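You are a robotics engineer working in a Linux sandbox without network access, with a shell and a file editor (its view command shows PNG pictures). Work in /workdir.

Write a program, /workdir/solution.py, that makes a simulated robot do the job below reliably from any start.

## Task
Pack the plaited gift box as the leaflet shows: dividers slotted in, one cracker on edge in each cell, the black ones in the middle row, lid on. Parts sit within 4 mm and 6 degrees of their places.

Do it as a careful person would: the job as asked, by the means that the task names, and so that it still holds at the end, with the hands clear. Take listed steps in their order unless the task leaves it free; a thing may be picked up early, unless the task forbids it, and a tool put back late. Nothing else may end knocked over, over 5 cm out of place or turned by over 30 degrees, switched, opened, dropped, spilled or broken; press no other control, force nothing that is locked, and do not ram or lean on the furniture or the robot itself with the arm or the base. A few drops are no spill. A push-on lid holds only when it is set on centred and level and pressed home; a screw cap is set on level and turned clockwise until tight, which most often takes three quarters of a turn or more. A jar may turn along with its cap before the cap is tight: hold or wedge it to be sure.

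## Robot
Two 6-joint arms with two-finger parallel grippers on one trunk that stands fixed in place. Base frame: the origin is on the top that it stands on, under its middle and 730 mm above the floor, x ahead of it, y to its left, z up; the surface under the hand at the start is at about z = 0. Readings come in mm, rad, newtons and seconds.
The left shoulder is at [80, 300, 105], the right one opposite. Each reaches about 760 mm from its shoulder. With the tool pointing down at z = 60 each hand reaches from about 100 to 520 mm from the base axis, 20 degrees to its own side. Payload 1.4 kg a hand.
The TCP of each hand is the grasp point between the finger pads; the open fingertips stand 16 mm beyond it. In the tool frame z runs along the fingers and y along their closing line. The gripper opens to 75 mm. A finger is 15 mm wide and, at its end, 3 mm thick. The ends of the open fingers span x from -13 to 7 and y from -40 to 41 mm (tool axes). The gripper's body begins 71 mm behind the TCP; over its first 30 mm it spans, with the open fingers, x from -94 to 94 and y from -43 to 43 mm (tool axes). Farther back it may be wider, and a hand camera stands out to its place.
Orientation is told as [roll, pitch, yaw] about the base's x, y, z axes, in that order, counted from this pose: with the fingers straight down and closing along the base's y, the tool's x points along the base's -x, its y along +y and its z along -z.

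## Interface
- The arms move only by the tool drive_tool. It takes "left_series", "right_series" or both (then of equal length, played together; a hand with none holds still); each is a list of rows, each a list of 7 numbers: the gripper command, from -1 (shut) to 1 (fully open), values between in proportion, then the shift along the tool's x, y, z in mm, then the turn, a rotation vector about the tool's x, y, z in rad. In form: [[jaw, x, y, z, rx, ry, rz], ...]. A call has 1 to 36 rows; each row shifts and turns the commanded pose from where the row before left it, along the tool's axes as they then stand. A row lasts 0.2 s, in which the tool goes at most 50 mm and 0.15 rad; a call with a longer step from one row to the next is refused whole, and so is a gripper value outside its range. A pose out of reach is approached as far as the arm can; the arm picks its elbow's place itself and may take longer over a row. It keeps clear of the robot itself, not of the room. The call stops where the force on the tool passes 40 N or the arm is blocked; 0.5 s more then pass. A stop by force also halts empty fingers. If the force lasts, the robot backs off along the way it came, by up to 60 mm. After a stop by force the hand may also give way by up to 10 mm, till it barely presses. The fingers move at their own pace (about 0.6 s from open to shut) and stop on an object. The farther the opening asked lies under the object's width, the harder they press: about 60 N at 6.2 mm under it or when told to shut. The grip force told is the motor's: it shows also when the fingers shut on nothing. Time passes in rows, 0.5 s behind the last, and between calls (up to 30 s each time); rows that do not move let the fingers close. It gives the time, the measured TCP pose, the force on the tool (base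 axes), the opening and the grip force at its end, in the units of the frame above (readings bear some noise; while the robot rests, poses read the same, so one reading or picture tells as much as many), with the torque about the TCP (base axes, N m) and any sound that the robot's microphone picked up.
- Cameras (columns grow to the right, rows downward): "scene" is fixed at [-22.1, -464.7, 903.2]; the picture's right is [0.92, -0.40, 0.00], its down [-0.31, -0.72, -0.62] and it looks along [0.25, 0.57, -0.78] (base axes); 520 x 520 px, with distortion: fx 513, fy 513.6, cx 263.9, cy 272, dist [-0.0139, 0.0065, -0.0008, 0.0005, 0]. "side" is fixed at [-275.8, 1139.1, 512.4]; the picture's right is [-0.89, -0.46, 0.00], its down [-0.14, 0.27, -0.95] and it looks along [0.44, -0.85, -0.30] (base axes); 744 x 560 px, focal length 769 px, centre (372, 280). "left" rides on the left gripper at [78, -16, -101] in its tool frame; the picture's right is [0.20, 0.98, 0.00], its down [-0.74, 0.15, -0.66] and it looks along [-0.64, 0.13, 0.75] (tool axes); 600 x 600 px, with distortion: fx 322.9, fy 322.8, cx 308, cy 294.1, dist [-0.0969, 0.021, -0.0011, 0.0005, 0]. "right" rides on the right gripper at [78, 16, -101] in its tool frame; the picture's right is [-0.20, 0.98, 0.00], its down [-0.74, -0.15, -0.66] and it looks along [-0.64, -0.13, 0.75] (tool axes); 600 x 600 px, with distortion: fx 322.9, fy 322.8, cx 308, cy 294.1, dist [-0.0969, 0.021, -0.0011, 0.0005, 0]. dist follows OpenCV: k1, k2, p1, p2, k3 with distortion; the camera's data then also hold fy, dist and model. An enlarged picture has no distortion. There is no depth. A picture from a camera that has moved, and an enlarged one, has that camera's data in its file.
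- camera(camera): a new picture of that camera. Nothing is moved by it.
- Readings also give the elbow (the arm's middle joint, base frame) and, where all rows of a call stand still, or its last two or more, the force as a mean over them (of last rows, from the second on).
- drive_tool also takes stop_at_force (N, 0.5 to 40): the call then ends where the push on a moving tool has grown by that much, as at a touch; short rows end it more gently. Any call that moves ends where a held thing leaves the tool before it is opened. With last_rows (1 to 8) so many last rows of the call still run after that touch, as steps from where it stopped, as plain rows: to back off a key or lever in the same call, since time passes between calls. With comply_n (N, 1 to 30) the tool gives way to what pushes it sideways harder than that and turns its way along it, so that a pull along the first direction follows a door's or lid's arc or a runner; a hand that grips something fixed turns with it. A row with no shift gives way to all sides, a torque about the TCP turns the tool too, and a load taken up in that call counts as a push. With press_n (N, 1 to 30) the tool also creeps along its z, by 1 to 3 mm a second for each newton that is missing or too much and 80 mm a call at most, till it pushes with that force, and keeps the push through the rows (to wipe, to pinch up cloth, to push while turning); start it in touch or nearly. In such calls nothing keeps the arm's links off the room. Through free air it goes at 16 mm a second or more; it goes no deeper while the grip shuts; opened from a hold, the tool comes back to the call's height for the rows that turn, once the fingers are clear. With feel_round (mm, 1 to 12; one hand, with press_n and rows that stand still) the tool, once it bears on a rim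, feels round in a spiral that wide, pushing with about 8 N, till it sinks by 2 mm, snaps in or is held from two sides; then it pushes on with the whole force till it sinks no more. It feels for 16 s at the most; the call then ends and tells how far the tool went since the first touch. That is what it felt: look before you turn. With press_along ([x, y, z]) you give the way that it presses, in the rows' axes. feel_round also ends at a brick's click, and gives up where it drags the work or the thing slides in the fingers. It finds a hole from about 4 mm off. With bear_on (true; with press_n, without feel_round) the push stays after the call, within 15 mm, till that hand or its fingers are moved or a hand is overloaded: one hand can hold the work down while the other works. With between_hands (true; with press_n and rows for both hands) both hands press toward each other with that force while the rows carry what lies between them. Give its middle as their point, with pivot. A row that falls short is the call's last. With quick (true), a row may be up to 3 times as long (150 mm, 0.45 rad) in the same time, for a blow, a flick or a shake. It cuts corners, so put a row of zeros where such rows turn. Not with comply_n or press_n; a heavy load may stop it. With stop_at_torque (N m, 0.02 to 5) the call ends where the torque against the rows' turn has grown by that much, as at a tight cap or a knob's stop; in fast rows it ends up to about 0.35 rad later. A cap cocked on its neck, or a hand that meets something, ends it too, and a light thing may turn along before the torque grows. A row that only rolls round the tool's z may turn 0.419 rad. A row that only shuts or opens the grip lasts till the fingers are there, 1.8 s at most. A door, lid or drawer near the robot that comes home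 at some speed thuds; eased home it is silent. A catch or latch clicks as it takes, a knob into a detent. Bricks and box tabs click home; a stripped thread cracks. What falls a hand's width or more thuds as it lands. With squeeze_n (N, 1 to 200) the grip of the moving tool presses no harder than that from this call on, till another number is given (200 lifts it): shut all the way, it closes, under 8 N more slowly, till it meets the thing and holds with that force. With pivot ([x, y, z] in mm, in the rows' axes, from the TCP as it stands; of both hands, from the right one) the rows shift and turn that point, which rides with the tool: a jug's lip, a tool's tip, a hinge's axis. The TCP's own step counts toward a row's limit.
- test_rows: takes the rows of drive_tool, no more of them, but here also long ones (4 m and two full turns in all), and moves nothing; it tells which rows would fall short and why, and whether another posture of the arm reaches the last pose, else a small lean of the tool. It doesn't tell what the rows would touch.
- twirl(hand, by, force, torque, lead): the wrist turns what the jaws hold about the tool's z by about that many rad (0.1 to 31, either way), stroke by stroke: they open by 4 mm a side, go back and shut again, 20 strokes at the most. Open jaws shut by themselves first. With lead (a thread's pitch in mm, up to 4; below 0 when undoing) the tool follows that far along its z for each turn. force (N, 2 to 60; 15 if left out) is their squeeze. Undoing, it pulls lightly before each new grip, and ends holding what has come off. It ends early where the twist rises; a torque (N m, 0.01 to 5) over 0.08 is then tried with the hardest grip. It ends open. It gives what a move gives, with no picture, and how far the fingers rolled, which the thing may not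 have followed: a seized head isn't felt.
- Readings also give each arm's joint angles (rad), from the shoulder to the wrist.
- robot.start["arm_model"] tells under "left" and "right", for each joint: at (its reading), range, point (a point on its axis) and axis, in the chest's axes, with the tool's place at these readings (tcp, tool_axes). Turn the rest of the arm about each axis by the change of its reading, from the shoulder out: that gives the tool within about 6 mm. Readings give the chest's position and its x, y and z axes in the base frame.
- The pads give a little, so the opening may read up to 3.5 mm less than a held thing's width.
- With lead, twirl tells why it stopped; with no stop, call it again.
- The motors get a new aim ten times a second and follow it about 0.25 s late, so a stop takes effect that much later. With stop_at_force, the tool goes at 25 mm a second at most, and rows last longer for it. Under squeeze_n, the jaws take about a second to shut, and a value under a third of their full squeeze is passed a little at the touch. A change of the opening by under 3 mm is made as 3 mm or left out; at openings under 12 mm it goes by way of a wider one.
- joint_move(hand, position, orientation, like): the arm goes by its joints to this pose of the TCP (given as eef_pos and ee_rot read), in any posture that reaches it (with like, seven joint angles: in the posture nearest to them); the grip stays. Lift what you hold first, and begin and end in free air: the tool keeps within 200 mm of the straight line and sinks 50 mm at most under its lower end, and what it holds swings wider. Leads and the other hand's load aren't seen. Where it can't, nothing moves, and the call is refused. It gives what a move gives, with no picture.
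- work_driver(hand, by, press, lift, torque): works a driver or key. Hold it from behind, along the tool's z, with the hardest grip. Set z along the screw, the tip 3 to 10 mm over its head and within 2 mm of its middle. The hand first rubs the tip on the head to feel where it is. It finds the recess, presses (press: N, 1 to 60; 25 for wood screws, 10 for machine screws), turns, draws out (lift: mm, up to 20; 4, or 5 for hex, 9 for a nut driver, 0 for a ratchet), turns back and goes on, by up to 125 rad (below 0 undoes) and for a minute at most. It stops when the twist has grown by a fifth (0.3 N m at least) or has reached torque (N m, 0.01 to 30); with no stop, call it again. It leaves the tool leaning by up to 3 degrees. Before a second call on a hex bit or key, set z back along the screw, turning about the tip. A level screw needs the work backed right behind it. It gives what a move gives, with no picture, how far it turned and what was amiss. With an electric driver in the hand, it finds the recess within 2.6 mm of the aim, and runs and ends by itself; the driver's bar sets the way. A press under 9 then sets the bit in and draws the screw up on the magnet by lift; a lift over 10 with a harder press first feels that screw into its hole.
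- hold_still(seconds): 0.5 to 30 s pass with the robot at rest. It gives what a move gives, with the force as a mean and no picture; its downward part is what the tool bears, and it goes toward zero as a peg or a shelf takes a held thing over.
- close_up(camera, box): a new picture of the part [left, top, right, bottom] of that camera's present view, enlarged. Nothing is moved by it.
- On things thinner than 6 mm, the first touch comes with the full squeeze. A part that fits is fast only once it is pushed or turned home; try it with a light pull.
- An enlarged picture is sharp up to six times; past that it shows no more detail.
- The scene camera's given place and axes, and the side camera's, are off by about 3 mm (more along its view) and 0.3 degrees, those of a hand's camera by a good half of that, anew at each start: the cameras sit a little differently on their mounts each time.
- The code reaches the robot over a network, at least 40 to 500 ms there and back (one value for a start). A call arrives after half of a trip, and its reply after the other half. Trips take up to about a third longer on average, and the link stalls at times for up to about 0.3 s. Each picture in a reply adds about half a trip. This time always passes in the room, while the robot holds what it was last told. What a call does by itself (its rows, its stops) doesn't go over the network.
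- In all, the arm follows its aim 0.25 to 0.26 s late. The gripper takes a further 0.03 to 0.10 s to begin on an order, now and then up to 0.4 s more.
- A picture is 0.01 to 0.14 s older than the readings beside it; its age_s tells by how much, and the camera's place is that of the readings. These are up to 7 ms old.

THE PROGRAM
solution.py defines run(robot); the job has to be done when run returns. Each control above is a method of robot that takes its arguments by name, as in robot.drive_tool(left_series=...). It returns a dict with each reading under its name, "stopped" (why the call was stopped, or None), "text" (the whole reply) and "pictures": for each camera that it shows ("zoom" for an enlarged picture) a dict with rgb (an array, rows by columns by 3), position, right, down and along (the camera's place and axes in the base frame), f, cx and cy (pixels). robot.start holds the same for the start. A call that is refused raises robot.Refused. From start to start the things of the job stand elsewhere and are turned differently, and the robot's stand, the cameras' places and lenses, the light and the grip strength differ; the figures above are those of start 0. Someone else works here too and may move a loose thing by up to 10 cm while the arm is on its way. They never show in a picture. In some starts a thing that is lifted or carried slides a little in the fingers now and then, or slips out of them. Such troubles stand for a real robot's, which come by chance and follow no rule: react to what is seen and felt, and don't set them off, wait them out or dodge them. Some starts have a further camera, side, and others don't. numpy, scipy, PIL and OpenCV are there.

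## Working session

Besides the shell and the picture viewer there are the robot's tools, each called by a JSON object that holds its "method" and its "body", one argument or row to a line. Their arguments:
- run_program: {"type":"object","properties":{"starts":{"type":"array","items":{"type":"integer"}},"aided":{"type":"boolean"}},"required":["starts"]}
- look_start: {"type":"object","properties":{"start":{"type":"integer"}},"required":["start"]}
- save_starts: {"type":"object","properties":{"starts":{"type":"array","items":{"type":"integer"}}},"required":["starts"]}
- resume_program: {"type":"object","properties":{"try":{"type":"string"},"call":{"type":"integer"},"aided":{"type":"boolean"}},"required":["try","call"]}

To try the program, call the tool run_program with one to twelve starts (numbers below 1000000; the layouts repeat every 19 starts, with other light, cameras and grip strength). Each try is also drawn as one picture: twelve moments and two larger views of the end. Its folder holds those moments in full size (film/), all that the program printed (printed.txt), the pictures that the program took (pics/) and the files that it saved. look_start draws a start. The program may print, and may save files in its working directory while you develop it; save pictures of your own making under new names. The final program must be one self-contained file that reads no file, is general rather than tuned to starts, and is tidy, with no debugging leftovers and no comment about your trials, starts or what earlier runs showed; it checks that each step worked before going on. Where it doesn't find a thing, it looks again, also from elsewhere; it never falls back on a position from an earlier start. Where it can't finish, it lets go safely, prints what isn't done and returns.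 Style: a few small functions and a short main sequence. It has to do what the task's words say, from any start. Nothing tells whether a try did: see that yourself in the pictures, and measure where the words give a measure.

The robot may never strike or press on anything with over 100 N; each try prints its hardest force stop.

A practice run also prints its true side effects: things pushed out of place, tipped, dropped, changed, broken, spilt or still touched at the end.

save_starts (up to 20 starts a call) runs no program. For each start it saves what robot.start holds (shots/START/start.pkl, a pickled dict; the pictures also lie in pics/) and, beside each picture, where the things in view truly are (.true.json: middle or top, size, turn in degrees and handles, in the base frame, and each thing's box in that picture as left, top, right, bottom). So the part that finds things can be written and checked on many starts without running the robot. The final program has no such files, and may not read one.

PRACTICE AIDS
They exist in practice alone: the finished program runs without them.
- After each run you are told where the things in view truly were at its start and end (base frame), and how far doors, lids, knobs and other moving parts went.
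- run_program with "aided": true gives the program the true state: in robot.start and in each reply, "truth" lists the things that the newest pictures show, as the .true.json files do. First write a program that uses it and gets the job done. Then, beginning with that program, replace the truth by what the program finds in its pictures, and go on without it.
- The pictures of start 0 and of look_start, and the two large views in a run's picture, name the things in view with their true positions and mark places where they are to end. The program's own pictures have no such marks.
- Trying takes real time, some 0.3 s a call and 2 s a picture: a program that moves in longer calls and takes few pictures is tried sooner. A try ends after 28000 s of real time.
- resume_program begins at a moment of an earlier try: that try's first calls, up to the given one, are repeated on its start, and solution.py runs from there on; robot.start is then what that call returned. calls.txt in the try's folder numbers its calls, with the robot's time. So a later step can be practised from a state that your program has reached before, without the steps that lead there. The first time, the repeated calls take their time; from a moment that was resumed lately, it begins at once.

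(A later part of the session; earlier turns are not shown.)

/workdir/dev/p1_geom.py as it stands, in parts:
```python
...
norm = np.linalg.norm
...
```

{"method": "run_program", "body": {
  "starts": [110,111,8,112],
  "aided": true
}}

```text
start 110: the program ran to its end; ended at 520 s after 305 calls; force stops 0; side effects: none; picture: runs/043_start110/film.png
truly, at the start (base frame, mm): plaited lid middle [456.0, -377.0, 36.0], turned 81.0 degrees; long cream divider middle [450.0, -138.0, 27.0], turned -92.0 degrees; long cream divider middle [488.0, -139.0, 27.0], turned -92.0 degrees; short brown divider middle [412.0, -137.0, 27.0], turned -92.0 degrees; black fried cracker middle [239.0, -180.0, 38.0], turned -63.0 degrees; yellow fried cracker middle [289.0, -154.0, 38.0], turned -63.0 degrees; pink fried cracker middle [339.0, -128.0, 38.0], turned -63.0 degrees; pink fried cracker middle [138.0, -570.0, 38.0], turned -119.0 degrees; black fried cracker middle [188.0, -597.0, 38.0], turned -119.0 degrees; yellow fried cracker middle [237.0, -624.0, 38.0], turned -119.0 degrees; blue gear bridge middle [405.0, 311.0, 19.0], turned -90.0 degrees; spinner base middle [295.0, 311.0, 77.0], turned -90.0 degrees; green axle cap middle [480.0, 240.0, 9.0], turned -90.0 degrees; plaited gift box middle [290.0, -380.0, 32.0], turned -90.0 degrees; small yellow gear middle [485.0, 170.0, 12.0], turned -90.0 degrees; slotted block middle [450.0, -138.0, 9.0], turned -92.0 degrees
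truly, at the end (base frame, mm): plaited lid middle [456.0, -377.0, 36.0], turned 81.0 degrees; long cream divider middle [308.0, -380.0, 32.0], turned 90.0 degrees; long cream divider middle [273.0, -380.0, 32.0], turned 90.0 degrees; short brown divider middle [291.0, -380.0, 32.0], turned -180.0 degrees; black fried cracker middle [292.0, -339.0, 43.0], turned -89.0 degrees; yellow fried cracker middle [289.0, -154.0, 38.0], turned -63.0 degrees; pink fried cracker middle [339.0, -128.0, 38.0], turned -63.0 degrees; pink fried cracker middle [138.0, -570.0, 38.0], turned -119.0 degrees; black fried cracker middle [188.0, -596.0, 39.0], turned -117.0 degrees; yellow fried cracker middle [237.0, -624.0, 38.0], turned -119.0 degrees
black Slipped() [ 296. -411.  161.]; [([292.0, -339.0, 43.0], -89.0, 90), ([188.0, -596.0, 39.0], -117.0, 90)]

start 111: the program ran to its end; ended at 930 s after 692 calls; force stops 0; side effects: none; picture: runs/043_start111/film.png
truly, at the start (base frame, mm): plaited lid middle [420.0, -230.0, 36.0], turned -90.0 degrees; long cream divider middle [385.0, 186.0, 27.0], turned -93.0 degrees; long cream divider middle [423.0, 184.0, 27.0], turned -93.0 degrees; short brown divider middle [347.0, 188.0, 27.0], turned -93.0 degrees; black fried cracker middle [172.0, 220.0, 38.0], turned -112.0 degrees; yellow fried cracker middle [224.0, 199.0, 38.0], turned -112.0 degrees; pink fried cracker middle [276.0, 178.0, 38.0], turned -112.0 degrees; pink fried cracker middle [206.0, -266.0, 38.0], turned -70.0 degrees; black fried cracker middle [258.0, -247.0, 38.0], turned -70.0 degrees; yellow fried cracker middle [311.0, -227.0, 38.0], turned -70.0 degrees; clear lid middle [395.0, 390.0, 13.0], turned -90.0 degrees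; slotted block middle [385.0, 186.0, 9.0], turned -93.0 degrees; cooling stand middle [258.0, -247.0, 17.0], turned -70.0 degrees; orange crank wheel middle [258.0, 345.0, 23.0], turned -90.0 degrees; white gear middle [270.0, 440.0, 6.0], turned -90.0 degrees; cooling stand middle [224.0, 199.0, 17.0], turned -112.0 degrees
truly, at the end (base frame, mm): plaited lid middle [241.0, -32.0, 78.0], turned -90.0 degrees; long cream divider middle [257.0, -32.0, 32.0], turned -90.0 degrees; long cream divider middle [223.0, -32.0, 32.0], turned -90.0 degrees; short brown divider middle [240.0, -33.0, 32.0], turned 0.0 degrees; black fried cracker middle [240.0, 9.0, 44.0], turned -90.0 degrees; pink fried cracker middle [206.0, 7.0, 44.0], turned -90.0 degrees; pink fried cracker middle [206.0, -72.0, 44.0], turned 90.0 degrees; black fried cracker middle [240.0, -73.0, 44.0], turned 90.0 degrees; yellow fried cracker middle [275.0, -72.0, 44.0], turned 90.0 degrees; plaited gift box middle [240.0, -31.0, 32.0], turned -90.0 degrees; cooling stand middle [224.0, 199.0, 17.0], turned -112.0 degrees; cooling stand middle [259.0, -246.0, 17.0], turned -70.0 degrees; slotted block middle [384.0, 186.0, 9.0], turned -93.0 degrees; leaflet middle [589.0, -30.0, 133.0], turned -90.0 degrees; orange crank wheel middle [258.0, 345.0, 23.0], turned -90.0 degrees

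start 8: the program ran to its end; ended at 293 s after 209 calls; force stops 0; side effects: none; picture: runs/043_start8/film.png
truly, at the start (base frame, mm): plaited lid middle [446.0, -130.0, 36.0], turned -93.0 degrees; long cream divider middle [449.0, 124.0, 27.0], turned -101.0 degrees; long cream divider middle [486.0, 116.0, 27.0], turned -101.0 degrees; short brown divider middle [411.0, 131.0, 27.0], turned -101.0 degrees; black fried cracker middle [232.0, 200.0, 38.0], turned -122.0 degrees; yellow fried cracker middle [280.0, 170.0, 38.0], turned -122.0 degrees; pink fried cracker middle [327.0, 140.0, 38.0], turned -122.0 degrees; pink fried cracker middle [204.0, -206.0, 38.0], turned -106.0 degrees; black fried cracker middle [258.0, -221.0, 38.0], turned -106.0 degrees; yellow fried cracker middle [312.0, -237.0, 38.0], turned -106.0 degrees; orange crank wheel middle [308.0, 345.0, 23.0], turned -90.0 degrees; clear lid middle [445.0, 390.0, 13.0], turned -90.0 degrees; cooling stand middle [258.0, -221.0, 17.0], turned -106.0 degrees; white gear middle [320.0, 440.0, 6.0], turned -90.0 degrees; cooling stand middle [280.0, 170.0, 17.0], turned -122.0 degrees; slotted block middle [449.0, 124.0, 9.0], turned -101.0 degrees
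truly, at the end (base frame, mm): plaited lid middle [446.0, -130.0, 36.0], turned -93.0 degrees; long cream divider middle [309.0, -30.0, 32.0], turned -90.0 degrees; long cream divider middle [274.0, -30.0, 32.0], turned -90.0 degrees; short brown divider middle [292.0, -31.0, 32.0], turned 0.0 degrees; black fried cracker middle [233.0, 200.0, 39.0], turned -122.0 degrees; yellow fried cracker middle [280.0, 170.0, 38.0], turned -122.0 degrees; pink fried cracker middle [327.0, 140.0, 38.0], turned -122.0 degrees; pink fried cracker middle [204.0, -206.0, 38.0], turned -106.0 degrees; black fried cracker middle [258.0, -221.0, 38.0], turned -106.0 degrees; yellow fried cracker middle [312.0, -237.0, 38.0], turned -106.0 degrees
black Slipped() [226. 201. 102.]; [([233.0, 200.0, 39.0], -122.0, 90), ([258.0, -221.0, 38.0], -106.0, 90)]

start 112: the program ran to its end; ended at 919 s after 601 calls; force stops 0; side effects: none; picture: runs/043_start112/film.png
truly, at the start (base frame, mm): plaited lid middle [441.0, -96.0, 36.0], turned -96.0 degrees; long cream divider middle [449.0, 204.0, 27.0], turned -99.0 degrees; long cream divider middle [486.0, 199.0, 27.0], turned -99.0 degrees; short brown divider middle [411.0, 210.0, 27.0], turned -99.0 degrees; black fried cracker middle [180.0, 247.0, 38.0], turned -93.0 degrees; yellow fried cracker middle [236.0, 244.0, 38.0], turned -93.0 degrees; pink fried cracker middle [292.0, 241.0, 38.0], turned -93.0 degrees; pink fried cracker middle [173.0, -175.0, 38.0], turned -93.0 degrees; black fried cracker middle [228.0, -178.0, 38.0], turned -93.0 degrees; yellow fried cracker middle [284.0, -181.0, 38.0], turned -93.0 degrees; slotted block middle [449.0, 204.0, 9.0], turned -99.0 degrees; orange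 crank wheel middle [308.0, 395.0, 23.0], turned -90.0 degrees; clear lid middle [445.0, 440.0, 13.0], turned -90.0 degrees; cooling stand middle [236.0, 244.0, 17.0], turned -93.0 degrees; brass bush middle [235.0, 420.0, 5.0], turned -90.0 degrees; cooling stand middle [228.0, -178.0, 17.0], turned -93.0 degrees
truly, at the end (base frame, mm): plaited lid middle [441.0, -96.0, 36.0], turned -96.0 degrees; long cream divider middle [307.0, 21.0, 32.0], turned -90.0 degrees; long cream divider middle [272.0, 21.0, 32.0], turned -90.0 degrees; short brown divider middle [290.0, 21.0, 32.0], turned 0.0 degrees; black fried cracker middle [290.0, 59.0, 44.0], turned -90.0 degrees; yellow fried cracker middle [324.0, 59.0, 44.0], turned -90.0 degrees; pink fried cracker middle [253.0, 57.0, 43.0], turned -90.0 degrees; pink fried cracker middle [172.0, -175.0, 39.0], turned -93.0 degrees; black fried cracker middle [290.0, -22.0, 43.0], turned -90.0 degrees; yellow fried cracker middle [324.0, -22.0, 44.0], turned -90.0 degrees
pink Slipped() [ 177. -171.  107.]; [([253.0, 57.0, 43.0], -90.0, 90)]
```

```bash
cd /workdir/runs; for r in 110 8 112; do echo == $r; tac 043_start$r/log.txt | sed '/^GRIP/q' | tac | grep -v "^   fi\|^      T\|^OPEN" | cut -c1-150 | head -9; done; for r in 110 111 112; do echo $r trims $(grep -c TRIM 043_start$r/log.txt); sed -n '/^== black/,$p' 043_start$r/log.txt | awk '/^TRIM/{t=$0} /^GRIP/{printf "\n%s :",t; g=1;next} /^AFTER/{g=0} g&&/^  [rl] /{for(i=1;i<=NF;i++) if($i=="op" && $(i+1)<24) printf " %s",$(i+2)}'; echo; done
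```

```text
== 110
GRIP [ 1.2 -0.5  0.1 -0.4 -0.4 -0.1] mount [-0.   0.1  2. ] 80
  r t475 n1 sum [0. 0. 0.] at [ 195.4 -590.8   69.6] F [0.4, 0.1, -0.1] op 31.6 0.1  
  r t476 n1 sum [0. 0. 0.] at [ 195.4 -590.6   69. ] F [0.4, 0.3, 0.0] op 28.7 0.0  
  r t478 n1 sum [0. 0. 0.] at [ 195.6 -590.5   69. ] F [0.2, 0.6, 0.4] op 25.7 0.1  
  r t480 n1 sum [0. 0. 0.] at [ 195.3 -590.7   69. ] F [-0.1, -0.7, 1.0] op 23.0 1.5  
  r t481 n5 sum [ -8.5  -0.6 -33.9] at [ 195.7 -591.3   99.2] F [0.4, 0.4, -1.1] op 23.0 1.4  
SLACK 22.8 0.1
SLACK 22.8 0.0
  r t488 n10 sum [ 186.7   40.5 -105.5] at [ 296.  -410.8  160.5] F [-0.8, 0.4, 0.2] op 22.8 0.0  
== 8
GRIP [-0.5 -0.  -1.   0.2 -0.  -0.2] mount [-2.   1.7  1.6] 66
  l t254 n1 sum [0. 0. 0.] at [226.  201.1  71.2] F [-0.9, 0.2, 0.1] op 31.7 0.1  
  l t255 n1 sum [0. 0. 0.] at [225.6 201.4  70.7] F [-0.3, -0.5, -0.1] op 28.8 0.0  
  l t256 n1 sum [0. 0. 0.] at [225.9 201.6  70.5] F [-1.1, -0.2, -0.1] op 25.8 0.1  
  l t257 n1 sum [0. 0. 0.] at [225.9 201.6  70.5] F [0.3, -0.5, -0.2] op 23.0 1.1  
SLACK 23.0 0.4
SLACK 23.0 0.0
  l t262 n5 sum [ -7.3  -2.1 -34.2] at [226.3 201.5 102.4] F [0.9, 0.5, -0.6] op 23.0 0.0  
TROUBLE black Slipped()
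== 112
GRIP [ 1.8  0.1  1.8 -0.   0.4  0.1] mount [-3.5  2.2  0.5] 94
  l t874 n1 sum [0. 0. 0.] at [ 175.9 -169.2   67.5] F [0.3, -1.2, 0.6] op 31.7 0.1  
  l t875 n1 sum [0. 0. 0.] at [ 175.7 -169.1   67.5] F [-0.6, 0.8, 0.6] op 28.8 0.0  
  l t877 n1 sum [0. 0. 0.] at [ 175.9 -169.2   67.2] F [-0.1, -0.3, 1.0] op 25.9 0.0  
  l t878 n1 sum [0. 0. 0.] at [ 175.7 -169.1   67.2] F [-0.8, 0.6, 0.4] op 23.0 1.0  
SLACK 22.7 0.0
SLACK 22.7 0.1
  l t884 n5 sum [-11.4  -0.5 -33.1] at [ 176.5 -170.6  107.5] F [-0.6, 1.2, -0.6] op 22.7 0.1  
TROUBLE pink Slipped()
110 trims 14

TRIM [-0.8  0.2  0.2  1.2] : 0.8 1.0 1.7 1.3 1.6 1.6 1.6 1.6 1.3 1.6 1.6 1.6 1.1 1.3 1.5 1.1 1.1 1.4
TRIM [-0.8  0.2  0.2  1.2] : 1.5 1.4 0.0
111 trims 27

TRIM [-0.8 -0.8 -0.8 -0.8] : 1.4 1.8 1.2 1.6 1.5 1.2 1.6 1.7 1.5 1.5 1.4 2.1 1.4 1.1 1.4 1.7 1.1 2.1
TRIM [-0.8 -0.8 -0.8 -0.8] : 2.5 2.4 2.4 2.1 2.0 1.3 1.7 2.1 2.1 2.3 1.7 2.4 2.1 2.6 2.5 2.1 2.2 2.1
TRIM [0.2 0.2 0.2 0.2] : 1.9 1.5 1.2 1.6 2.1 1.4 1.8 1.8 1.8 1.6 1.8 1.5 1.3 2.0 1.6 1.7 2.2 1.9
TRIM [0.2 0.2 0.2 0.2] : 2.1 1.4 1.3 1.7 1.3 1.6 2.0 1.6 1.3 1.6 1.7 1.8 1.9 1.6 1.4 1.6 1.8 1.1
TRIM [-0.8 -0.8 -0.8 -0.8] : 2.2 2.4 2.0 1.9 1.8 2.1 2.0 1.6 2.5 1.9 1.9 1.4 0.9 2.1 2.1 2.2 1.8 2.3
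TRIM [-0.8 -0.8 -0.8 -0.8] : 1.9 1.7 2.1 2.0 1.9 1.8 2.2 2.3 2.3 2.5 1.6 1.8 2.3 2.2 2.3 1.8 1.9 2.1
TRIM [-0.8 -0.8 -0.8 -0.8] : 55.1 55.1 54.6 54.7 55.0 54.9 55.0 55.0 55.0 54.9 54.9 55.1 54.9 54.7 55.1 55.0 54.9 55.3
112 trims 19

TRIM [ 0.2  1.2 -0.8  0.2] : 1.3 1.1 1.0 0.8 1.7 1.4 1.3 1.0 1.1 1.3 1.5 0.9 1.3 1.2 1.6 0.9 2.0 0.8
TRIM [ 0.2  1.2 -0.8  0.2] : 1.3 1.2 1.0 1.2 1.6 1.1 2.1 1.5 1.3 1.3 1.5 1.7 0.9 1.2 1.2 1.5 1.6 1.3
TRIM [ 0.2  1.2 -0.8  0.2] : 1.0 1.9 1.1 1.5 1.1 1.3 1.1 1.0 1.4 0.8 1.4 1.4 1.9 1.1 1.0 1.4 1.3 0.9
TRIM [ 0.2  1.2 -0.8  0.2] : 1.1 1.9 1.3 1.5 1.4 1.1 1.4 1.2 1.5 1.1 1.6 1.2 1.6 1.2 1.0 1.4 1.2 1.3
TRIM [0.2 1.2 2.2 0.2] : 1.6 1.8 1.1 1.3 1.0 1.4 1.5 1.0 1.1 1.1 1.3 1.1 1.6 1.0 1.5 1.6 1.3 1.6
TRIM [0.2 1.2 2.2 0.2] : 1.0 0.1
```

```bash
cd /workdir; tail -32 runs/043_start8/calls.txt | head -16; cat > solution.py <<'EOF'
import numpy as np
from scipy.spatial.transform import Rotation as R
SIDE='left'
def run(robot):
    st={}
    def drive(rows,**k):
        r=robot.drive_tool(**{SIDE+'_series':[[w/37.5-1,*map(float,d),0,0,0] for w,d in rows]},**k); st.update(r); return r
    Z=np.zeros(3)
    def jaw(w): return drive([(w,Z)])[SIDE+'_opening']
    jaw(40); P0=np.array(st[SIDE+'_eef_pos'])
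    Rm=R.from_euler('xyz',st[SIDE+'_ee_rot']).as_matrix()@np.diag([-1,1,-1]); up=Rm[2]
    def cr():
        T=[t for t in robot.camera(camera=SIDE)['truth'] if t['name'].startswith('black')]
        t=min(T,key=lambda t:np.linalg.norm(np.subtract(t['centre'],P0))); return t['centre']
    for k in range(70):
        drive([(w,(0.7*(-1)**i,0,0)) for i,w in enumerate((62,31,55,31,62,31,50,37))])
        o=jaw(34.65); f=np.mean([o-34]+[jaw(w+o-34)-w for w in (31,28,25)])
        if not .4<f<.9: continue
        jaw(22+f); F=[st[SIDE+'_grasp_force']]+[robot.hold_still(seconds=.5)[SIDE+'_grasp_force'] for _ in range(2)]
        drive([(22+f,up*7)]*5); F2=st[SIDE+'_grasp_force']; dz=st[SIDE+'_eef_pos'][2]-P0[2]; c=cr()
        print('T%.2f F%.1f %.1f dz%.0f'%(22+f,np.mean(F),F2,dz),*map(int,c),'BROKE' if 'crash' in st['text'] else '',end='|')
        drive([(22+f,-up*7)]*5); jaw(40)
EOF
```

```text
178 239.9 s drive_tool
179 241.3 s drive_tool
180 242.3 s drive_tool
181 242.5 s close_up
182 244.5 s drive_tool
183 244.7 s close_up
184 246.1 s drive_tool
185 246.2 s close_up
186 247.5 s drive_tool
187 247.7 s close_up
188 249.1 s drive_tool
189 249.2 s close_up
190 250.6 s drive_tool
191 250.8 s close_up
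192 252.2 s drive_tool
193 252.3 s close_up
```

{"method": "resume_program", "body": {
  "try": "043_start8",
  "call": 193,
  "aided": true
}}

```text
start 8: the program ran to its end; ended at 862 s after 351 calls; force stops 0; side effects: none; picture: runs/044_start8/film.png
truly, at the start (base frame, mm): plaited lid middle [446.0, -130.0, 36.0], turned -93.0 degrees; long cream divider middle [449.0, 124.0, 27.0], turned -101.0 degrees; long cream divider middle [486.0, 116.0, 27.0], turned -101.0 degrees; short brown divider middle [411.0, 131.0, 27.0], turned -101.0 degrees; black fried cracker middle [232.0, 200.0, 38.0], turned -122.0 degrees; yellow fried cracker middle [280.0, 170.0, 38.0], turned -122.0 degrees; pink fried cracker middle [327.0, 140.0, 38.0], turned -122.0 degrees; pink fried cracker middle [204.0, -206.0, 38.0], turned -106.0 degrees; black fried cracker middle [258.0, -221.0, 38.0], turned -106.0 degrees; yellow fried cracker middle [312.0, -237.0, 38.0], turned -106.0 degrees; orange crank wheel middle [308.0, 345.0, 23.0], turned -90.0 degrees; clear lid middle [445.0, 390.0, 13.0], turned -90.0 degrees; cooling stand middle [258.0, -221.0, 17.0], turned -106.0 degrees; white gear middle [320.0, 440.0, 6.0], turned -90.0 degrees; cooling stand middle [280.0, 170.0, 17.0], turned -122.0 degrees; slotted block middle [449.0, 124.0, 9.0], turned -101.0 degrees
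truly, at the end (base frame, mm): plaited lid middle [446.0, -130.0, 36.0], turned -93.0 degrees; long cream divider middle [309.0, -30.0, 32.0], turned -90.0 degrees; long cream divider middle [274.0, -30.0, 32.0], turned -90.0 degrees; short brown divider middle [292.0, -31.0, 32.0], turned 0.0 degrees; black fried cracker middle [232.0, 200.0, 38.0], turned -122.0 degrees; yellow fried cracker middle [280.0, 170.0, 38.0], turned -122.0 degrees; pink fried cracker middle [327.0, 140.0, 38.0], turned -122.0 degrees; pink fried cracker middle [204.0, -206.0, 38.0], turned -106.0 degrees; black fried cracker middle [258.0, -221.0, 38.0], turned -106.0 degrees; yellow fried cracker middle [312.0, -237.0, 38.0], turned -106.0 degrees; cooling stand middle [280.0, 170.0, 17.0], turned -122.0 degrees; orange crank wheel middle [308.0, 345.0, 23.0], turned -90.0 degrees; brass bush middle [235.0, 370.0, 5.0], turned -90.0 degrees; slotted block middle [447.0, 124.0, 9.0], turned -102.0 degrees; plaited gift box middle [291.0, -31.0, 32.0], turned -90.0 degrees; red rubber pad middle [245.0, 445.0, 5.0], turned -90.0 degrees
```

```bash
cd /workdir; cat runs/044_start8/printed.txt; tail -5 runs/044_start8/calls.txt
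```

```text
540 857.4 s drive_tool
541 858.8 s drive_tool
542 860.1 s drive_tool
543 861.0 s drive_tool
544 861.9 s drive_tool
```

```bash
cd /workdir; sed -i 's/(0.7\*(-1)\*\*i,0,0)) for i,w in enumerate((62,31,55,31,62,31,50,37))/(2*(-1)**i,0,0)) for i,w in enumerate((70,29,70,29,70,29,70,37))/; s/if not .4<f<.9: continue/if not .4<f<.9: print(round(f,1),end=" "); continue/; s/range(70)/range(60)/' solution.py; grep -n "70,29\|continue" solution.py
```

```text
16:        drive([(w,(2*(-1)**i,0,0)) for i,w in enumerate((70,29,70,29,70,29,70,37))])
18:        if not .4<f<.9: print(round(f,1),end=" "); continue
```

{"method": "resume_program", "body": {
  "try": "043_start8",
  "call": 193,
  "aided": true
}}

```text
start 8: the program ran to its end; ended at 780 s after 371 calls; force stops 0; side effects: gf black0 broken; picture: runs/045_start8/film.png
truly, at the start (base frame, mm): plaited lid middle [446.0, -130.0, 36.0], turned -93.0 degrees; long cream divider middle [449.0, 124.0, 27.0], turned -101.0 degrees; long cream divider middle [486.0, 116.0, 27.0], turned -101.0 degrees; short brown divider middle [411.0, 131.0, 27.0], turned -101.0 degrees; black fried cracker middle [232.0, 200.0, 38.0], turned -122.0 degrees; yellow fried cracker middle [280.0, 170.0, 38.0], turned -122.0 degrees; pink fried cracker middle [327.0, 140.0, 38.0], turned -122.0 degrees; pink fried cracker middle [204.0, -206.0, 38.0], turned -106.0 degrees; black fried cracker middle [258.0, -221.0, 38.0], turned -106.0 degrees; yellow fried cracker middle [312.0, -237.0, 38.0], turned -106.0 degrees; orange crank wheel middle [308.0, 345.0, 23.0], turned -90.0 degrees; clear lid middle [445.0, 390.0, 13.0], turned -90.0 degrees; cooling stand middle [258.0, -221.0, 17.0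], turned -106.0 degrees; white gear middle [320.0, 440.0, 6.0], turned -90.0 degrees; cooling stand middle [280.0, 170.0, 17.0], turned -122.0 degrees; slotted block middle [449.0, 124.0, 9.0], turned -101.0 degrees
truly, at the end (base frame, mm): plaited lid middle [446.0, -130.0, 36.0], turned -93.0 degrees; long cream divider middle [309.0, -30.0, 32.0], turned -90.0 degrees; long cream divider middle [274.0, -30.0, 32.0], turned -90.0 degrees; short brown divider middle [292.0, -31.0, 32.0], turned 0.0 degrees; black fried cracker middle [-8000.0, -950.0, -60730.0], turned -123.0 degrees; yellow fried cracker middle [279.0, 171.0, 39.0], turned -122.0 degrees; pink fried cracker middle [326.0, 141.0, 39.0], turned -122.0 degrees; pink fried cracker middle [204.0, -206.0, 38.0], turned -106.0 degrees; black fried cracker middle [258.0, -221.0, 38.0], turned -106.0 degrees; yellow fried cracker middle [312.0, -237.0, 38.0], turned -106.0 degrees; cooling stand middle [280.0, 171.0, 17.0], turned -123.0 degrees; orange crank wheel middle [308.0, 345.0, 23.0], turned -90.0 degrees; brass bush middle [235.0, 370.0, 5.0], turned -90.0 degrees; slotted block middle [447.0, 124.0, 9.0], turned -102.0 degrees; plaited gift box middle [291.0, -31.0, 32.0], turned -90.0 degrees; red rubber pad middle [245.0, 445.0, 5.0], turned -90.0 degrees
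0.1 -0.4 0.3 T22.40 F3.4 2.9 dz31 231 201 71 |-0.2 -0.2 -0.2 T22.50 F3.0 3.1 dz30 232 201 70 |-0.3 -0.4 -0.2 -0.2 0.3 0.1 0.1 -0.2 0.1 -0.3 0.3 T22.40 F2.8 2.9 dz30 234 201 70 |T22.50 F2.7 2.8 dz31 233 201 72 |0.3 0.1 -0.2 T22.40 F3.3 2.3 dz31 233 201 71 |0.1 0.1 -0.3 -0.4 -0.2 0.1 -0.4 T22.40 F2.9 2.9 dz31 233 202 71 |-0.2 -0.3 -0.3 -0.3 -0.3 -0.3 0.1 -0.4 0.1 T22.40 F2.8 2.7 dz30 234 202 69 |-0.2 0.1 0.1 -0.2 T22.50 F3.0 2.5 dz32 234 202 72 |0.3 -0.3 T22.40 F0.1 0.1 dz30 258 -221 38 |0.1 -0.2 -0.2 0.3 0.3 0.1 -0.2 -0.2 T22.40 F0.0 0.0 dz31 258 -221 38 |
```

```bash
cd /workdir; sed -i 's/for w in (31,28,25)\])/for w in (31,28,25)])%1/; s/if not .4<f<.9: print(round(f,1),end=" "); continue/if not .52<f<.9: continue/; s/range(60)/range(90)/' solution.py; grep -n "%1\|continue" solution.py
```

```text
17:        o=jaw(34.65); f=np.mean([o-34]+[jaw(w+o-34)-w for w in (31,28,25)])%1
18:        if not .52<f<.9: continue
```

{"method": "resume_program", "body": {
  "try": "043_start8",
  "call": 193,
  "aided": true
}}

```text
start 8: the program ran to its end; ended at 1242 s after 731 calls; force stops 0; side effects: none; picture: runs/046_start8/film.png
truly, at the start (base frame, mm): plaited lid middle [446.0, -130.0, 36.0], turned -93.0 degrees; long cream divider middle [449.0, 124.0, 27.0], turned -101.0 degrees; long cream divider middle [486.0, 116.0, 27.0], turned -101.0 degrees; short brown divider middle [411.0, 131.0, 27.0], turned -101.0 degrees; black fried cracker middle [232.0, 200.0, 38.0], turned -122.0 degrees; yellow fried cracker middle [280.0, 170.0, 38.0], turned -122.0 degrees; pink fried cracker middle [327.0, 140.0, 38.0], turned -122.0 degrees; pink fried cracker middle [204.0, -206.0, 38.0], turned -106.0 degrees; black fried cracker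 middle [258.0, -221.0, 38.0], turned -106.0 degrees; yellow fried cracker middle [312.0, -237.0, 38.0], turned -106.0 degrees; orange crank wheel middle [308.0, 345.0, 23.0], turned -90.0 degrees; clear lid middle [445.0, 390.0, 13.0], turned -90.0 degrees; cooling stand middle [258.0, -221.0, 17.0], turned -106.0 degrees; white gear middle [320.0, 440.0, 6.0], turned -90.0 degrees; cooling stand middle [280.0, 170.0, 17.0], turned -122.0 degrees; slotted block middle [449.0, 124.0, 9.0], turned -101.0 degrees
truly, at the end (base frame, mm): plaited lid middle [446.0, -130.0, 36.0], turned -93.0 degrees; long cream divider middle [309.0, -30.0, 32.0], turned -90.0 degrees; long cream divider middle [274.0, -30.0, 32.0], turned -90.0 degrees; short brown divider middle [292.0, -31.0, 32.0], turned 0.0 degrees; black fried cracker middle [237.0, 207.0, 39.0], turned -124.0 degrees; yellow fried cracker middle [281.0, 173.0, 39.0], turned -123.0 degrees; pink fried cracker middle [327.0, 142.0, 39.0], turned -124.0 degrees; pink fried cracker middle [204.0, -206.0, 38.0], turned -106.0 degrees; black fried cracker middle [258.0, -221.0, 38.0], turned -106.0 degrees; yellow fried cracker middle [312.0, -237.0, 38.0], turned -106.0 degrees; cooling stand middle [281.0, 174.0, 17.0], turned -124.0 degrees; orange crank wheel middle [308.0, 345.0, 23.0], turned -90.0 degrees; brass bush middle [235.0, 370.0, 5.0], turned -90.0 degrees; slotted block middle [447.0, 124.0, 9.0], turned -102.0 degrees; plaited gift box middle [291.0, -31.0, 32.0], turned -90.0 degrees; red rubber pad middle [245.0, 445.0, 5.0], turned -90.0 degrees
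T22.60 F7.2 7.5 dz33 233 200 72 |T22.60 F6.6 6.2 dz30 234 200 71 |T22.60 F6.9 6.5 dz31 233 201 72 |T22.60 F6.5 6.9 dz33 233 202 73 |T22.80 F4.9 4.7 dz31 234 202 71 |T22.60 F6.7 6.0 dz32 234 202 71 |T22.80 F5.6 5.6 dz31 234 202 71 |T22.80 F5.3 5.9 dz31 234 202 72 |T22.60 F6.4 6.6 dz32 235 202 72 |T22.80 F5.5 5.6 dz32 234 202 72 |T22.65 F5.9 5.3 dz30 234 202 71 |T22.65 F6.5 6.3 dz32 234 201 72 |T22.80 F4.9 4.6 dz29 234 202 69 |T22.60 F6.6 6.4 dz30 235 203 69 |T22.60 F6.8 6.8 dz31 234 203 70 |T22.80 F6.0 5.4 dz32 234 204 72 |T22.65 F6.1 6.0 dz32 235 204 72 |T22.80 F6.1 6.0 dz31 234 203 71 |T22.88 F5.0 5.5 dz30 236 203 71 |T22.80 F5.8 5.5 dz32 234 205 71 |T22.65 F6.3 6.0 dz32 235 205 72 |T22.80 F5.6 5.5 dz32 236 205 72 |T22.80 F6.2 6.3 dz31 235 206 71 |T22.60 F7.2 7.2 dz30 236 205 70 |T22.80 F5.0 5.1 dz31 236 206 71 |T22.80 F5.7 5.2 dz32 235 206 73 |T22.80 F6.0 5.4 dz30 236 206 70 |T22.80 F6.2 6.8 dz30 236 206 71 |T22.80 F6.4 5.9 dz32 237 205 72 |T22.80 F5.1 5.3 dz31 236 206 71 |T22.60 F6.9 6.6 dz32 236 206 71 |T22.60 F7.3 7.6 dz30 238 205 71 |T22.60 F7.2 6.9 dz32 238 206 73 |T22.80 F4.9 5.2 dz31 237 206 72 |T22.60 F8.3 7.7 dz32 236 206 72 |T22.80 F6.1 6.1 dz32 235 206 72 |T22.80 F6.0 6.1 dz16 236 207 57 |T22.80 F6.1 5.7 dz14 237 206 72 |T22.80 F5.8 5.9 dz14 236 207 72 |T22.80 F6.4 6.2 dz14 236 208 72 |
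```

```bash
cd /workdir; cat > solution.py <<'EOF'
import numpy as np
SIDE='right'
def run(robot):
    st={}
    def drive(rows,**k):
        r=robot.drive_tool(**{SIDE+'_series':[[w/37.5-1,*map(float,d),0,0,0] for w,d in rows]},**k); st.update(r); return r
    def jaw(w): return drive([(w,np.zeros(3))])[SIDE+'_opening']
    def prepare(lo,hi):
        for k in range(40):
            o=jaw(34); f=np.mean([o-34]+[jaw(w+o-34)-w for w in (31,28)])
            if lo<f%1<hi: return f%1
            drive([(w,(2*(-1)**i,0,0)) for i,w in enumerate((70,29,70,29,70,29,70,40))])
    for base,lo,hi,n in ((21,.5,.85,12),(21,.02,.45,12),(20,.5,.85,8),(22,.02,.3,8)):
        print('T',base,end=': ')
        for k in range(n):
            f=prepare(lo,hi)
            jaw(base+f+8); o=jaw(base+f+3); jaw(base+f)
            print('%.1f>%.1f F%.1f'%(o,st[SIDE+'_opening'],st[SIDE+'_grasp_force']),end=' ')
            if 'crash' in st['text']: print('BROKE'); return
            jaw(40)
        print()
EOF
```

```text
(no output)
```

{"method": "resume_program", "body": {
  "try": "030_start110",
  "call": 193,
  "aided": true
}}

```text
start 110: the program ran to its end; ended at 361 s after 22 calls; force stops 0; side effects: gf black0 broken; picture: runs/047_start110/film.png
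truly, at the start (base frame, mm): plaited lid middle [456.0, -377.0, 36.0], turned 81.0 degrees; long cream divider middle [450.0, -138.0, 27.0], turned -92.0 degrees; long cream divider middle [488.0, -139.0, 27.0], turned -92.0 degrees; short brown divider middle [412.0, -137.0, 27.0], turned -92.0 degrees; black fried cracker middle [239.0, -180.0, 38.0], turned -63.0 degrees; yellow fried cracker middle [289.0, -154.0, 38.0], turned -63.0 degrees; pink fried cracker middle [339.0, -128.0, 38.0], turned -63.0 degrees; pink fried cracker middle [138.0, -570.0, 38.0], turned -119.0 degrees; black fried cracker middle [188.0, -597.0, 38.0], turned -119.0 degrees; yellow fried cracker middle [237.0, -624.0, 38.0], turned -119.0 degrees; blue gear bridge middle [405.0, 311.0, 19.0], turned -90.0 degrees; spinner base middle [295.0, 311.0, 77.0], turned -90.0 degrees; green axle cap middle [480.0, 240.0, 9.0], turned -90.0 degrees; plaited gift box middle [290.0, -380.0, 32.0], turned -90.0 degrees; small yellow gear middle [485.0, 170.0, 12.0], turned -90.0 degrees; slotted block middle [450.0, -138.0, 9.0], turned -92.0 degrees
truly, at the end (base frame, mm): plaited lid middle [456.0, -377.0, 36.0], turned 81.0 degrees; long cream divider middle [308.0, -381.0, 32.0], turned 90.0 degrees; long cream divider middle [273.0, -381.0, 32.0], turned 90.0 degrees; short brown divider middle [290.0, -380.0, 32.0], turned -180.0 degrees; black fried cracker middle [-8000.0, -1300.0, -60730.0], turned -62.0 degrees; yellow fried cracker middle [289.0, -153.0, 38.0], turned -65.0 degrees; pink fried cracker middle [339.0, -128.0, 38.0], turned -64.0 degrees; pink fried cracker middle [138.0, -570.0, 38.0], turned -119.0 degrees; black fried cracker middle [188.0, -597.0, 38.0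], turned -119.0 degrees; yellow fried cracker middle [237.0, -624.0, 38.0], turned -119.0 degrees; cooling stand middle [288.0, -152.0, 17.0], turned -65.0 degrees; orange crank wheel middle [308.0, -5.0, 23.0], turned -90.0 degrees; brass bush middle [235.0, 20.0, 5.0], turned -90.0 degrees; plaited gift box middle [291.0, -380.0, 32.0], turned -90.0 degrees; slotted block middle [449.0, -138.0, 9.0], turned -92.0 degrees; red rubber pad middle [245.0, 95.0, 5.0], turned -90.0 degrees
T 21: 24.7>20.6 F0.1 BROKE
```

```bash
cd /workdir; cat > solution.py <<'EOF'
import numpy as np
SIDE='right'
def run(robot):
    st={}
    def drive(rows,**k):
        r=robot.drive_tool(**{SIDE+'_series':[[w/37.5-1,*map(float,d),0,0,0] for w,d in rows]},**k); st.update(r); return r
    def jaw(w): return drive([(w,np.zeros(3))])[SIDE+'_opening']
    for base,ask,n in ((25,22.9,12),(24.6,22.6,12),(24,22.3,8),(25,22.2,8)):
        print('from',base,'ask',ask,end=': ')
        for k in range(n):
            jaw(base+6); o=jaw(base); t=st['clock']; jaw(ask)
            print('%.1f>%.1f F%.1f %.1fs'%(o,st[SIDE+'_opening'],st[SIDE+'_grasp_force'],st['clock']-t),end=', ')
            if 'crash' in st['text']: print('BROKE'); return
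            jaw(40)
        print()
EOF
```

```text
(no output)
```

{"method": "resume_program", "body": {
  "try": "030_start110",
  "call": 193,
  "aided": true
}}

```text
start 110: the program ran to its end; ended at 537 s after 160 calls; force stops 0; side effects: none; picture: runs/048_start110/film.png
truly, at the start (base frame, mm): plaited lid middle [456.0, -377.0, 36.0], turned 81.0 degrees; long cream divider middle [450.0, -138.0, 27.0], turned -92.0 degrees; long cream divider middle [488.0, -139.0, 27.0], turned -92.0 degrees; short brown divider middle [412.0, -137.0, 27.0], turned -92.0 degrees; black fried cracker middle [239.0, -180.0, 38.0], turned -63.0 degrees; yellow fried cracker middle [289.0, -154.0, 38.0], turned -63.0 degrees; pink fried cracker middle [339.0, -128.0, 38.0], turned -63.0 degrees; pink fried cracker middle [138.0, -570.0, 38.0], turned -119.0 degrees; black fried cracker middle [188.0, -597.0, 38.0], turned -119.0 degrees; yellow fried cracker middle [237.0, -624.0, 38.0], turned -119.0 degrees; blue gear bridge middle [405.0, 311.0, 19.0], turned -90.0 degrees; spinner base middle [295.0, 311.0, 77.0], turned -90.0 degrees; green axle cap middle [480.0, 240.0, 9.0], turned -90.0 degrees; plaited gift box middle [290.0, -380.0, 32.0], turned -90.0 degrees; small yellow gear middle [485.0, 170.0, 12.0], turned -90.0 degrees; slotted block middle [450.0, -138.0, 9.0], turned -92.0 degrees
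truly, at the end (base frame, mm): plaited lid middle [456.0, -377.0, 36.0], turned 81.0 degrees; long cream divider middle [308.0, -381.0, 32.0], turned 90.0 degrees; long cream divider middle [273.0, -381.0, 32.0], turned 90.0 degrees; short brown divider middle [290.0, -380.0, 32.0], turned -180.0 degrees; black fried cracker middle [241.0, -180.0, 39.0], turned -62.0 degrees; yellow fried cracker middle [289.0, -154.0, 38.0], turned -62.0 degrees; pink fried cracker middle [339.0, -128.0, 38.0], turned -62.0 degrees; pink fried cracker middle [138.0, -570.0, 38.0], turned -119.0 degrees; black fried cracker middle [188.0, -597.0, 38.0], turned -119.0 degrees; yellow fried cracker middle [237.0, -624.0, 38.0], turned -119.0 degrees; cooling stand middle [289.0, -154.0, 17.0], turned -62.0 degrees; orange crank wheel middle [308.0, -5.0, 23.0], turned -90.0 degrees; brass bush middle [235.0, 20.0, 5.0], turned -90.0 degrees; plaited gift box middle [291.0, -380.0, 32.0], turned -90.0 degrees; slotted block middle [449.0, -138.0, 9.0], turned -92.0 degrees; red rubber pad middle [245.0, 95.0, 5.0], turned -90.0 degrees
from 25 ask 22.9: 25.2>23.0 F4.2 1.6s, 24.8>22.8 F5.2 1.1s, 24.8>22.8 F5.6 1.7s, 24.8>22.8 F5.7 1.1s, 24.8>22.8 F5.4 1.6s, 24.8>23.0 F6.2 1.6s, 24.8>23.0 F5.9 1.7s, 24.8>23.0 F5.9 1.7s, 24.8>23.0 F5.7 1.6s, 24.8>23.0 F6.1 1.6s, 24.8>23.0 F6.0 1.6s, 24.8>23.0 F5.8 1.6s, 
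from 24.6 ask 22.6: 25.0>23.0 F5.8 1.7s, 25.0>23.0 F5.8 1.2s, 25.0>23.0 F5.6 1.1s, 25.0>23.0 F5.8 1.7s, 25.0>23.0 F5.5 1.1s, 25.0>23.0 F6.2 1.6s, 25.0>23.0 F5.7 1.1s, 25.0>23.0 F5.5 1.7s, 25.0>23.0 F6.0 1.7s, 25.0>23.0 F5.9 1.7s, 25.0>23.0 F5.9 1.6s, 25.0>23.0 F5.7 1.6s, 
from 24 ask 22.3: 24.0>24.0 F0.1 1.2s, 24.0>24.0 F0.0 1.1s, 24.0>24.0 F0.1 1.1s, 24.0>24.0 F0.0 1.1s, 24.0>24.0 F0.1 1.1s, 24.0>24.0 F0.1 1.1s, 24.0>24.0 F0.1 1.2s, 24.0>24.0 F0.0 1.1s, 
from 25 ask 22.2: 25.0>23.0 F6.1 1.6s, 25.0>23.0 F5.8 1.6s, 25.0>23.0 F5.6 1.7s, 25.0>23.0 F5.8 1.6s, 25.0>23.0 F5.5 1.2s, 25.0>23.0 F5.5 1.7s, 25.0>23.0 F5.8 1.6s, 25.0>23.0 F5.2 1.1s,
```

```bash
cd /workdir; cat > solution.py <<'EOF'
import numpy as np
SIDE='right'
def run(robot):
    st={}
    def drive(rows,**k):
        r=robot.drive_tool(**{SIDE+'_series':[[w/37.5-1,*map(float,d),0,0,0] for w,d in rows]},**k); st.update(r); return r
    def jaw(w): st['w']=w; return drive([(w,np.zeros(3))])[SIDE+'_opening']
    for k in range(50):
        if k>9: drive([(w,(2*(-1)**i,0,0)) for i,w in enumerate((70,29,70,29,70,29,70,40))])
        jaw(43); o=jaw(31.1)
        for _ in range(3): s=o; o=jaw(o-2.4)
        F=st[SIDE+'_grasp_force']
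        drive([(st['w'],(0,0,-3))]*2); drive([(st['w'],(0,0,3))]*2)
        print('%.1f F%.1f/%.1f'%(s,F,st[SIDE+'_grasp_force']),end=', ')
        if 'crash' in st['text']: print('BROKE'); return
        jaw(27)
EOF
```

```text
(no output)
```

{"method": "resume_program", "body": {
  "try": "030_start110",
  "call": 193,
  "aided": true
}}

```text
start 110: the program ran to its end; ended at 995 s after 440 calls; force stops 0; side effects: none; picture: runs/049_start110/film.png
truly, at the start (base frame, mm): plaited lid middle [456.0, -377.0, 36.0], turned 81.0 degrees; long cream divider middle [450.0, -138.0, 27.0], turned -92.0 degrees; long cream divider middle [488.0, -139.0, 27.0], turned -92.0 degrees; short brown divider middle [412.0, -137.0, 27.0], turned -92.0 degrees; black fried cracker middle [239.0, -180.0, 38.0], turned -63.0 degrees; yellow fried cracker middle [289.0, -154.0, 38.0], turned -63.0 degrees; pink fried cracker middle [339.0, -128.0, 38.0], turned -63.0 degrees; pink fried cracker middle [138.0, -570.0, 38.0], turned -119.0 degrees; black fried cracker middle [188.0, -597.0, 38.0], turned -119.0 degrees; yellow fried cracker middle [237.0, -624.0, 38.0], turned -119.0 degrees; blue gear bridge middle [405.0, 311.0, 19.0], turned -90.0 degrees; spinner base middle [295.0, 311.0, 77.0], turned -90.0 degrees; green axle cap middle [480.0, 240.0, 9.0], turned -90.0 degrees; plaited gift box middle [290.0, -380.0, 32.0], turned -90.0 degrees; small yellow gear middle [485.0, 170.0, 12.0], turned -90.0 degrees; slotted block middle [450.0, -138.0, 9.0], turned -92.0 degrees
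truly, at the end (base frame, mm): plaited lid middle [456.0, -377.0, 36.0], turned 81.0 degrees; long cream divider middle [308.0, -381.0, 32.0], turned 90.0 degrees; long cream divider middle [273.0, -381.0, 32.0], turned 90.0 degrees; short brown divider middle [290.0, -380.0, 32.0], turned -180.0 degrees; black fried cracker middle [238.0, -177.0, 38.0], turned -63.0 degrees; yellow fried cracker middle [289.0, -154.0, 39.0], turned -63.0 degrees; pink fried cracker middle [339.0, -128.0, 39.0], turned -63.0 degrees; pink fried cracker middle [138.0, -570.0, 38.0], turned -119.0 degrees; black fried cracker middle [188.0, -597.0, 38.0], turned -119.0 degrees; yellow fried cracker middle [237.0, -624.0, 38.0], turned -119.0 degrees; cooling stand middle [289.0, -153.0, 17.0], turned -63.0 degrees; orange crank wheel middle [308.0, -5.0, 23.0], turned -90.0 degrees; brass bush middle [235.0, 20.0, 5.0], turned -90.0 degrees; plaited gift box middle [291.0, -380.0, 32.0], turned -90.0 degrees; slotted block middle [449.0, -138.0, 9.0], turned -92.0 degrees; red rubber pad middle [245.0, 95.0, 5.0], turned -90.0 degrees
25.2 F3.9/4.0, 24.8 F4.6/5.3, 24.8 F6.1/5.8, 24.8 F5.7/6.1, 24.8 F5.5/5.8, 24.8 F5.8/5.5, 24.8 F5.9/5.4, 24.8 F5.2/5.1, 24.8 F6.2/6.0, 24.8 F5.9/5.7, 25.5 F3.3/2.9, 24.7 F6.6/6.3, 24.7 F7.1/6.8, 24.8 F6.2/6.5, 24.7 F7.1/6.5, 25.5 F2.2/3.0, 24.8 F5.3/5.5, 25.3 F3.3/3.0, 25.2 F4.2/4.8, 24.8 F4.4/5.0, 24.8 F5.6/5.1, 24.8 F5.8/5.3, 25.5 F2.7/2.6, 24.8 F5.5/5.7, 25.3 F3.1/3.1, 25.3 F2.7/3.3, 25.3 F3.1/2.7, 25.3 F3.2/3.1, 25.5 F3.3/2.8, 25.3 F4.4/3.5, 24.7 F6.3/6.3, 25.2 F4.8/5.3, 25.5 F3.0/2.5, 25.0 F5.0/5.2, 24.7 F5.9/6.5, 25.5 F3.7/2.4, 24.7 F6.7/6.9, 25.7 F2.6/2.5, 25.0 F5.0/4.5, 25.2 F3.8/4.3, 25.7 F2.0/2.1, 25.0 F5.0/4.6, 25.2 F3.7/4.7, 25.3 F2.4/2.9, 25.0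 F5.1/4.5, 24.8 F5.5/5.6, 25.3 F2.9/3.1, 24.8 F5.1/5.3, 25.3 F4.4/4.1, 24.8 F6.0/5.5,
```

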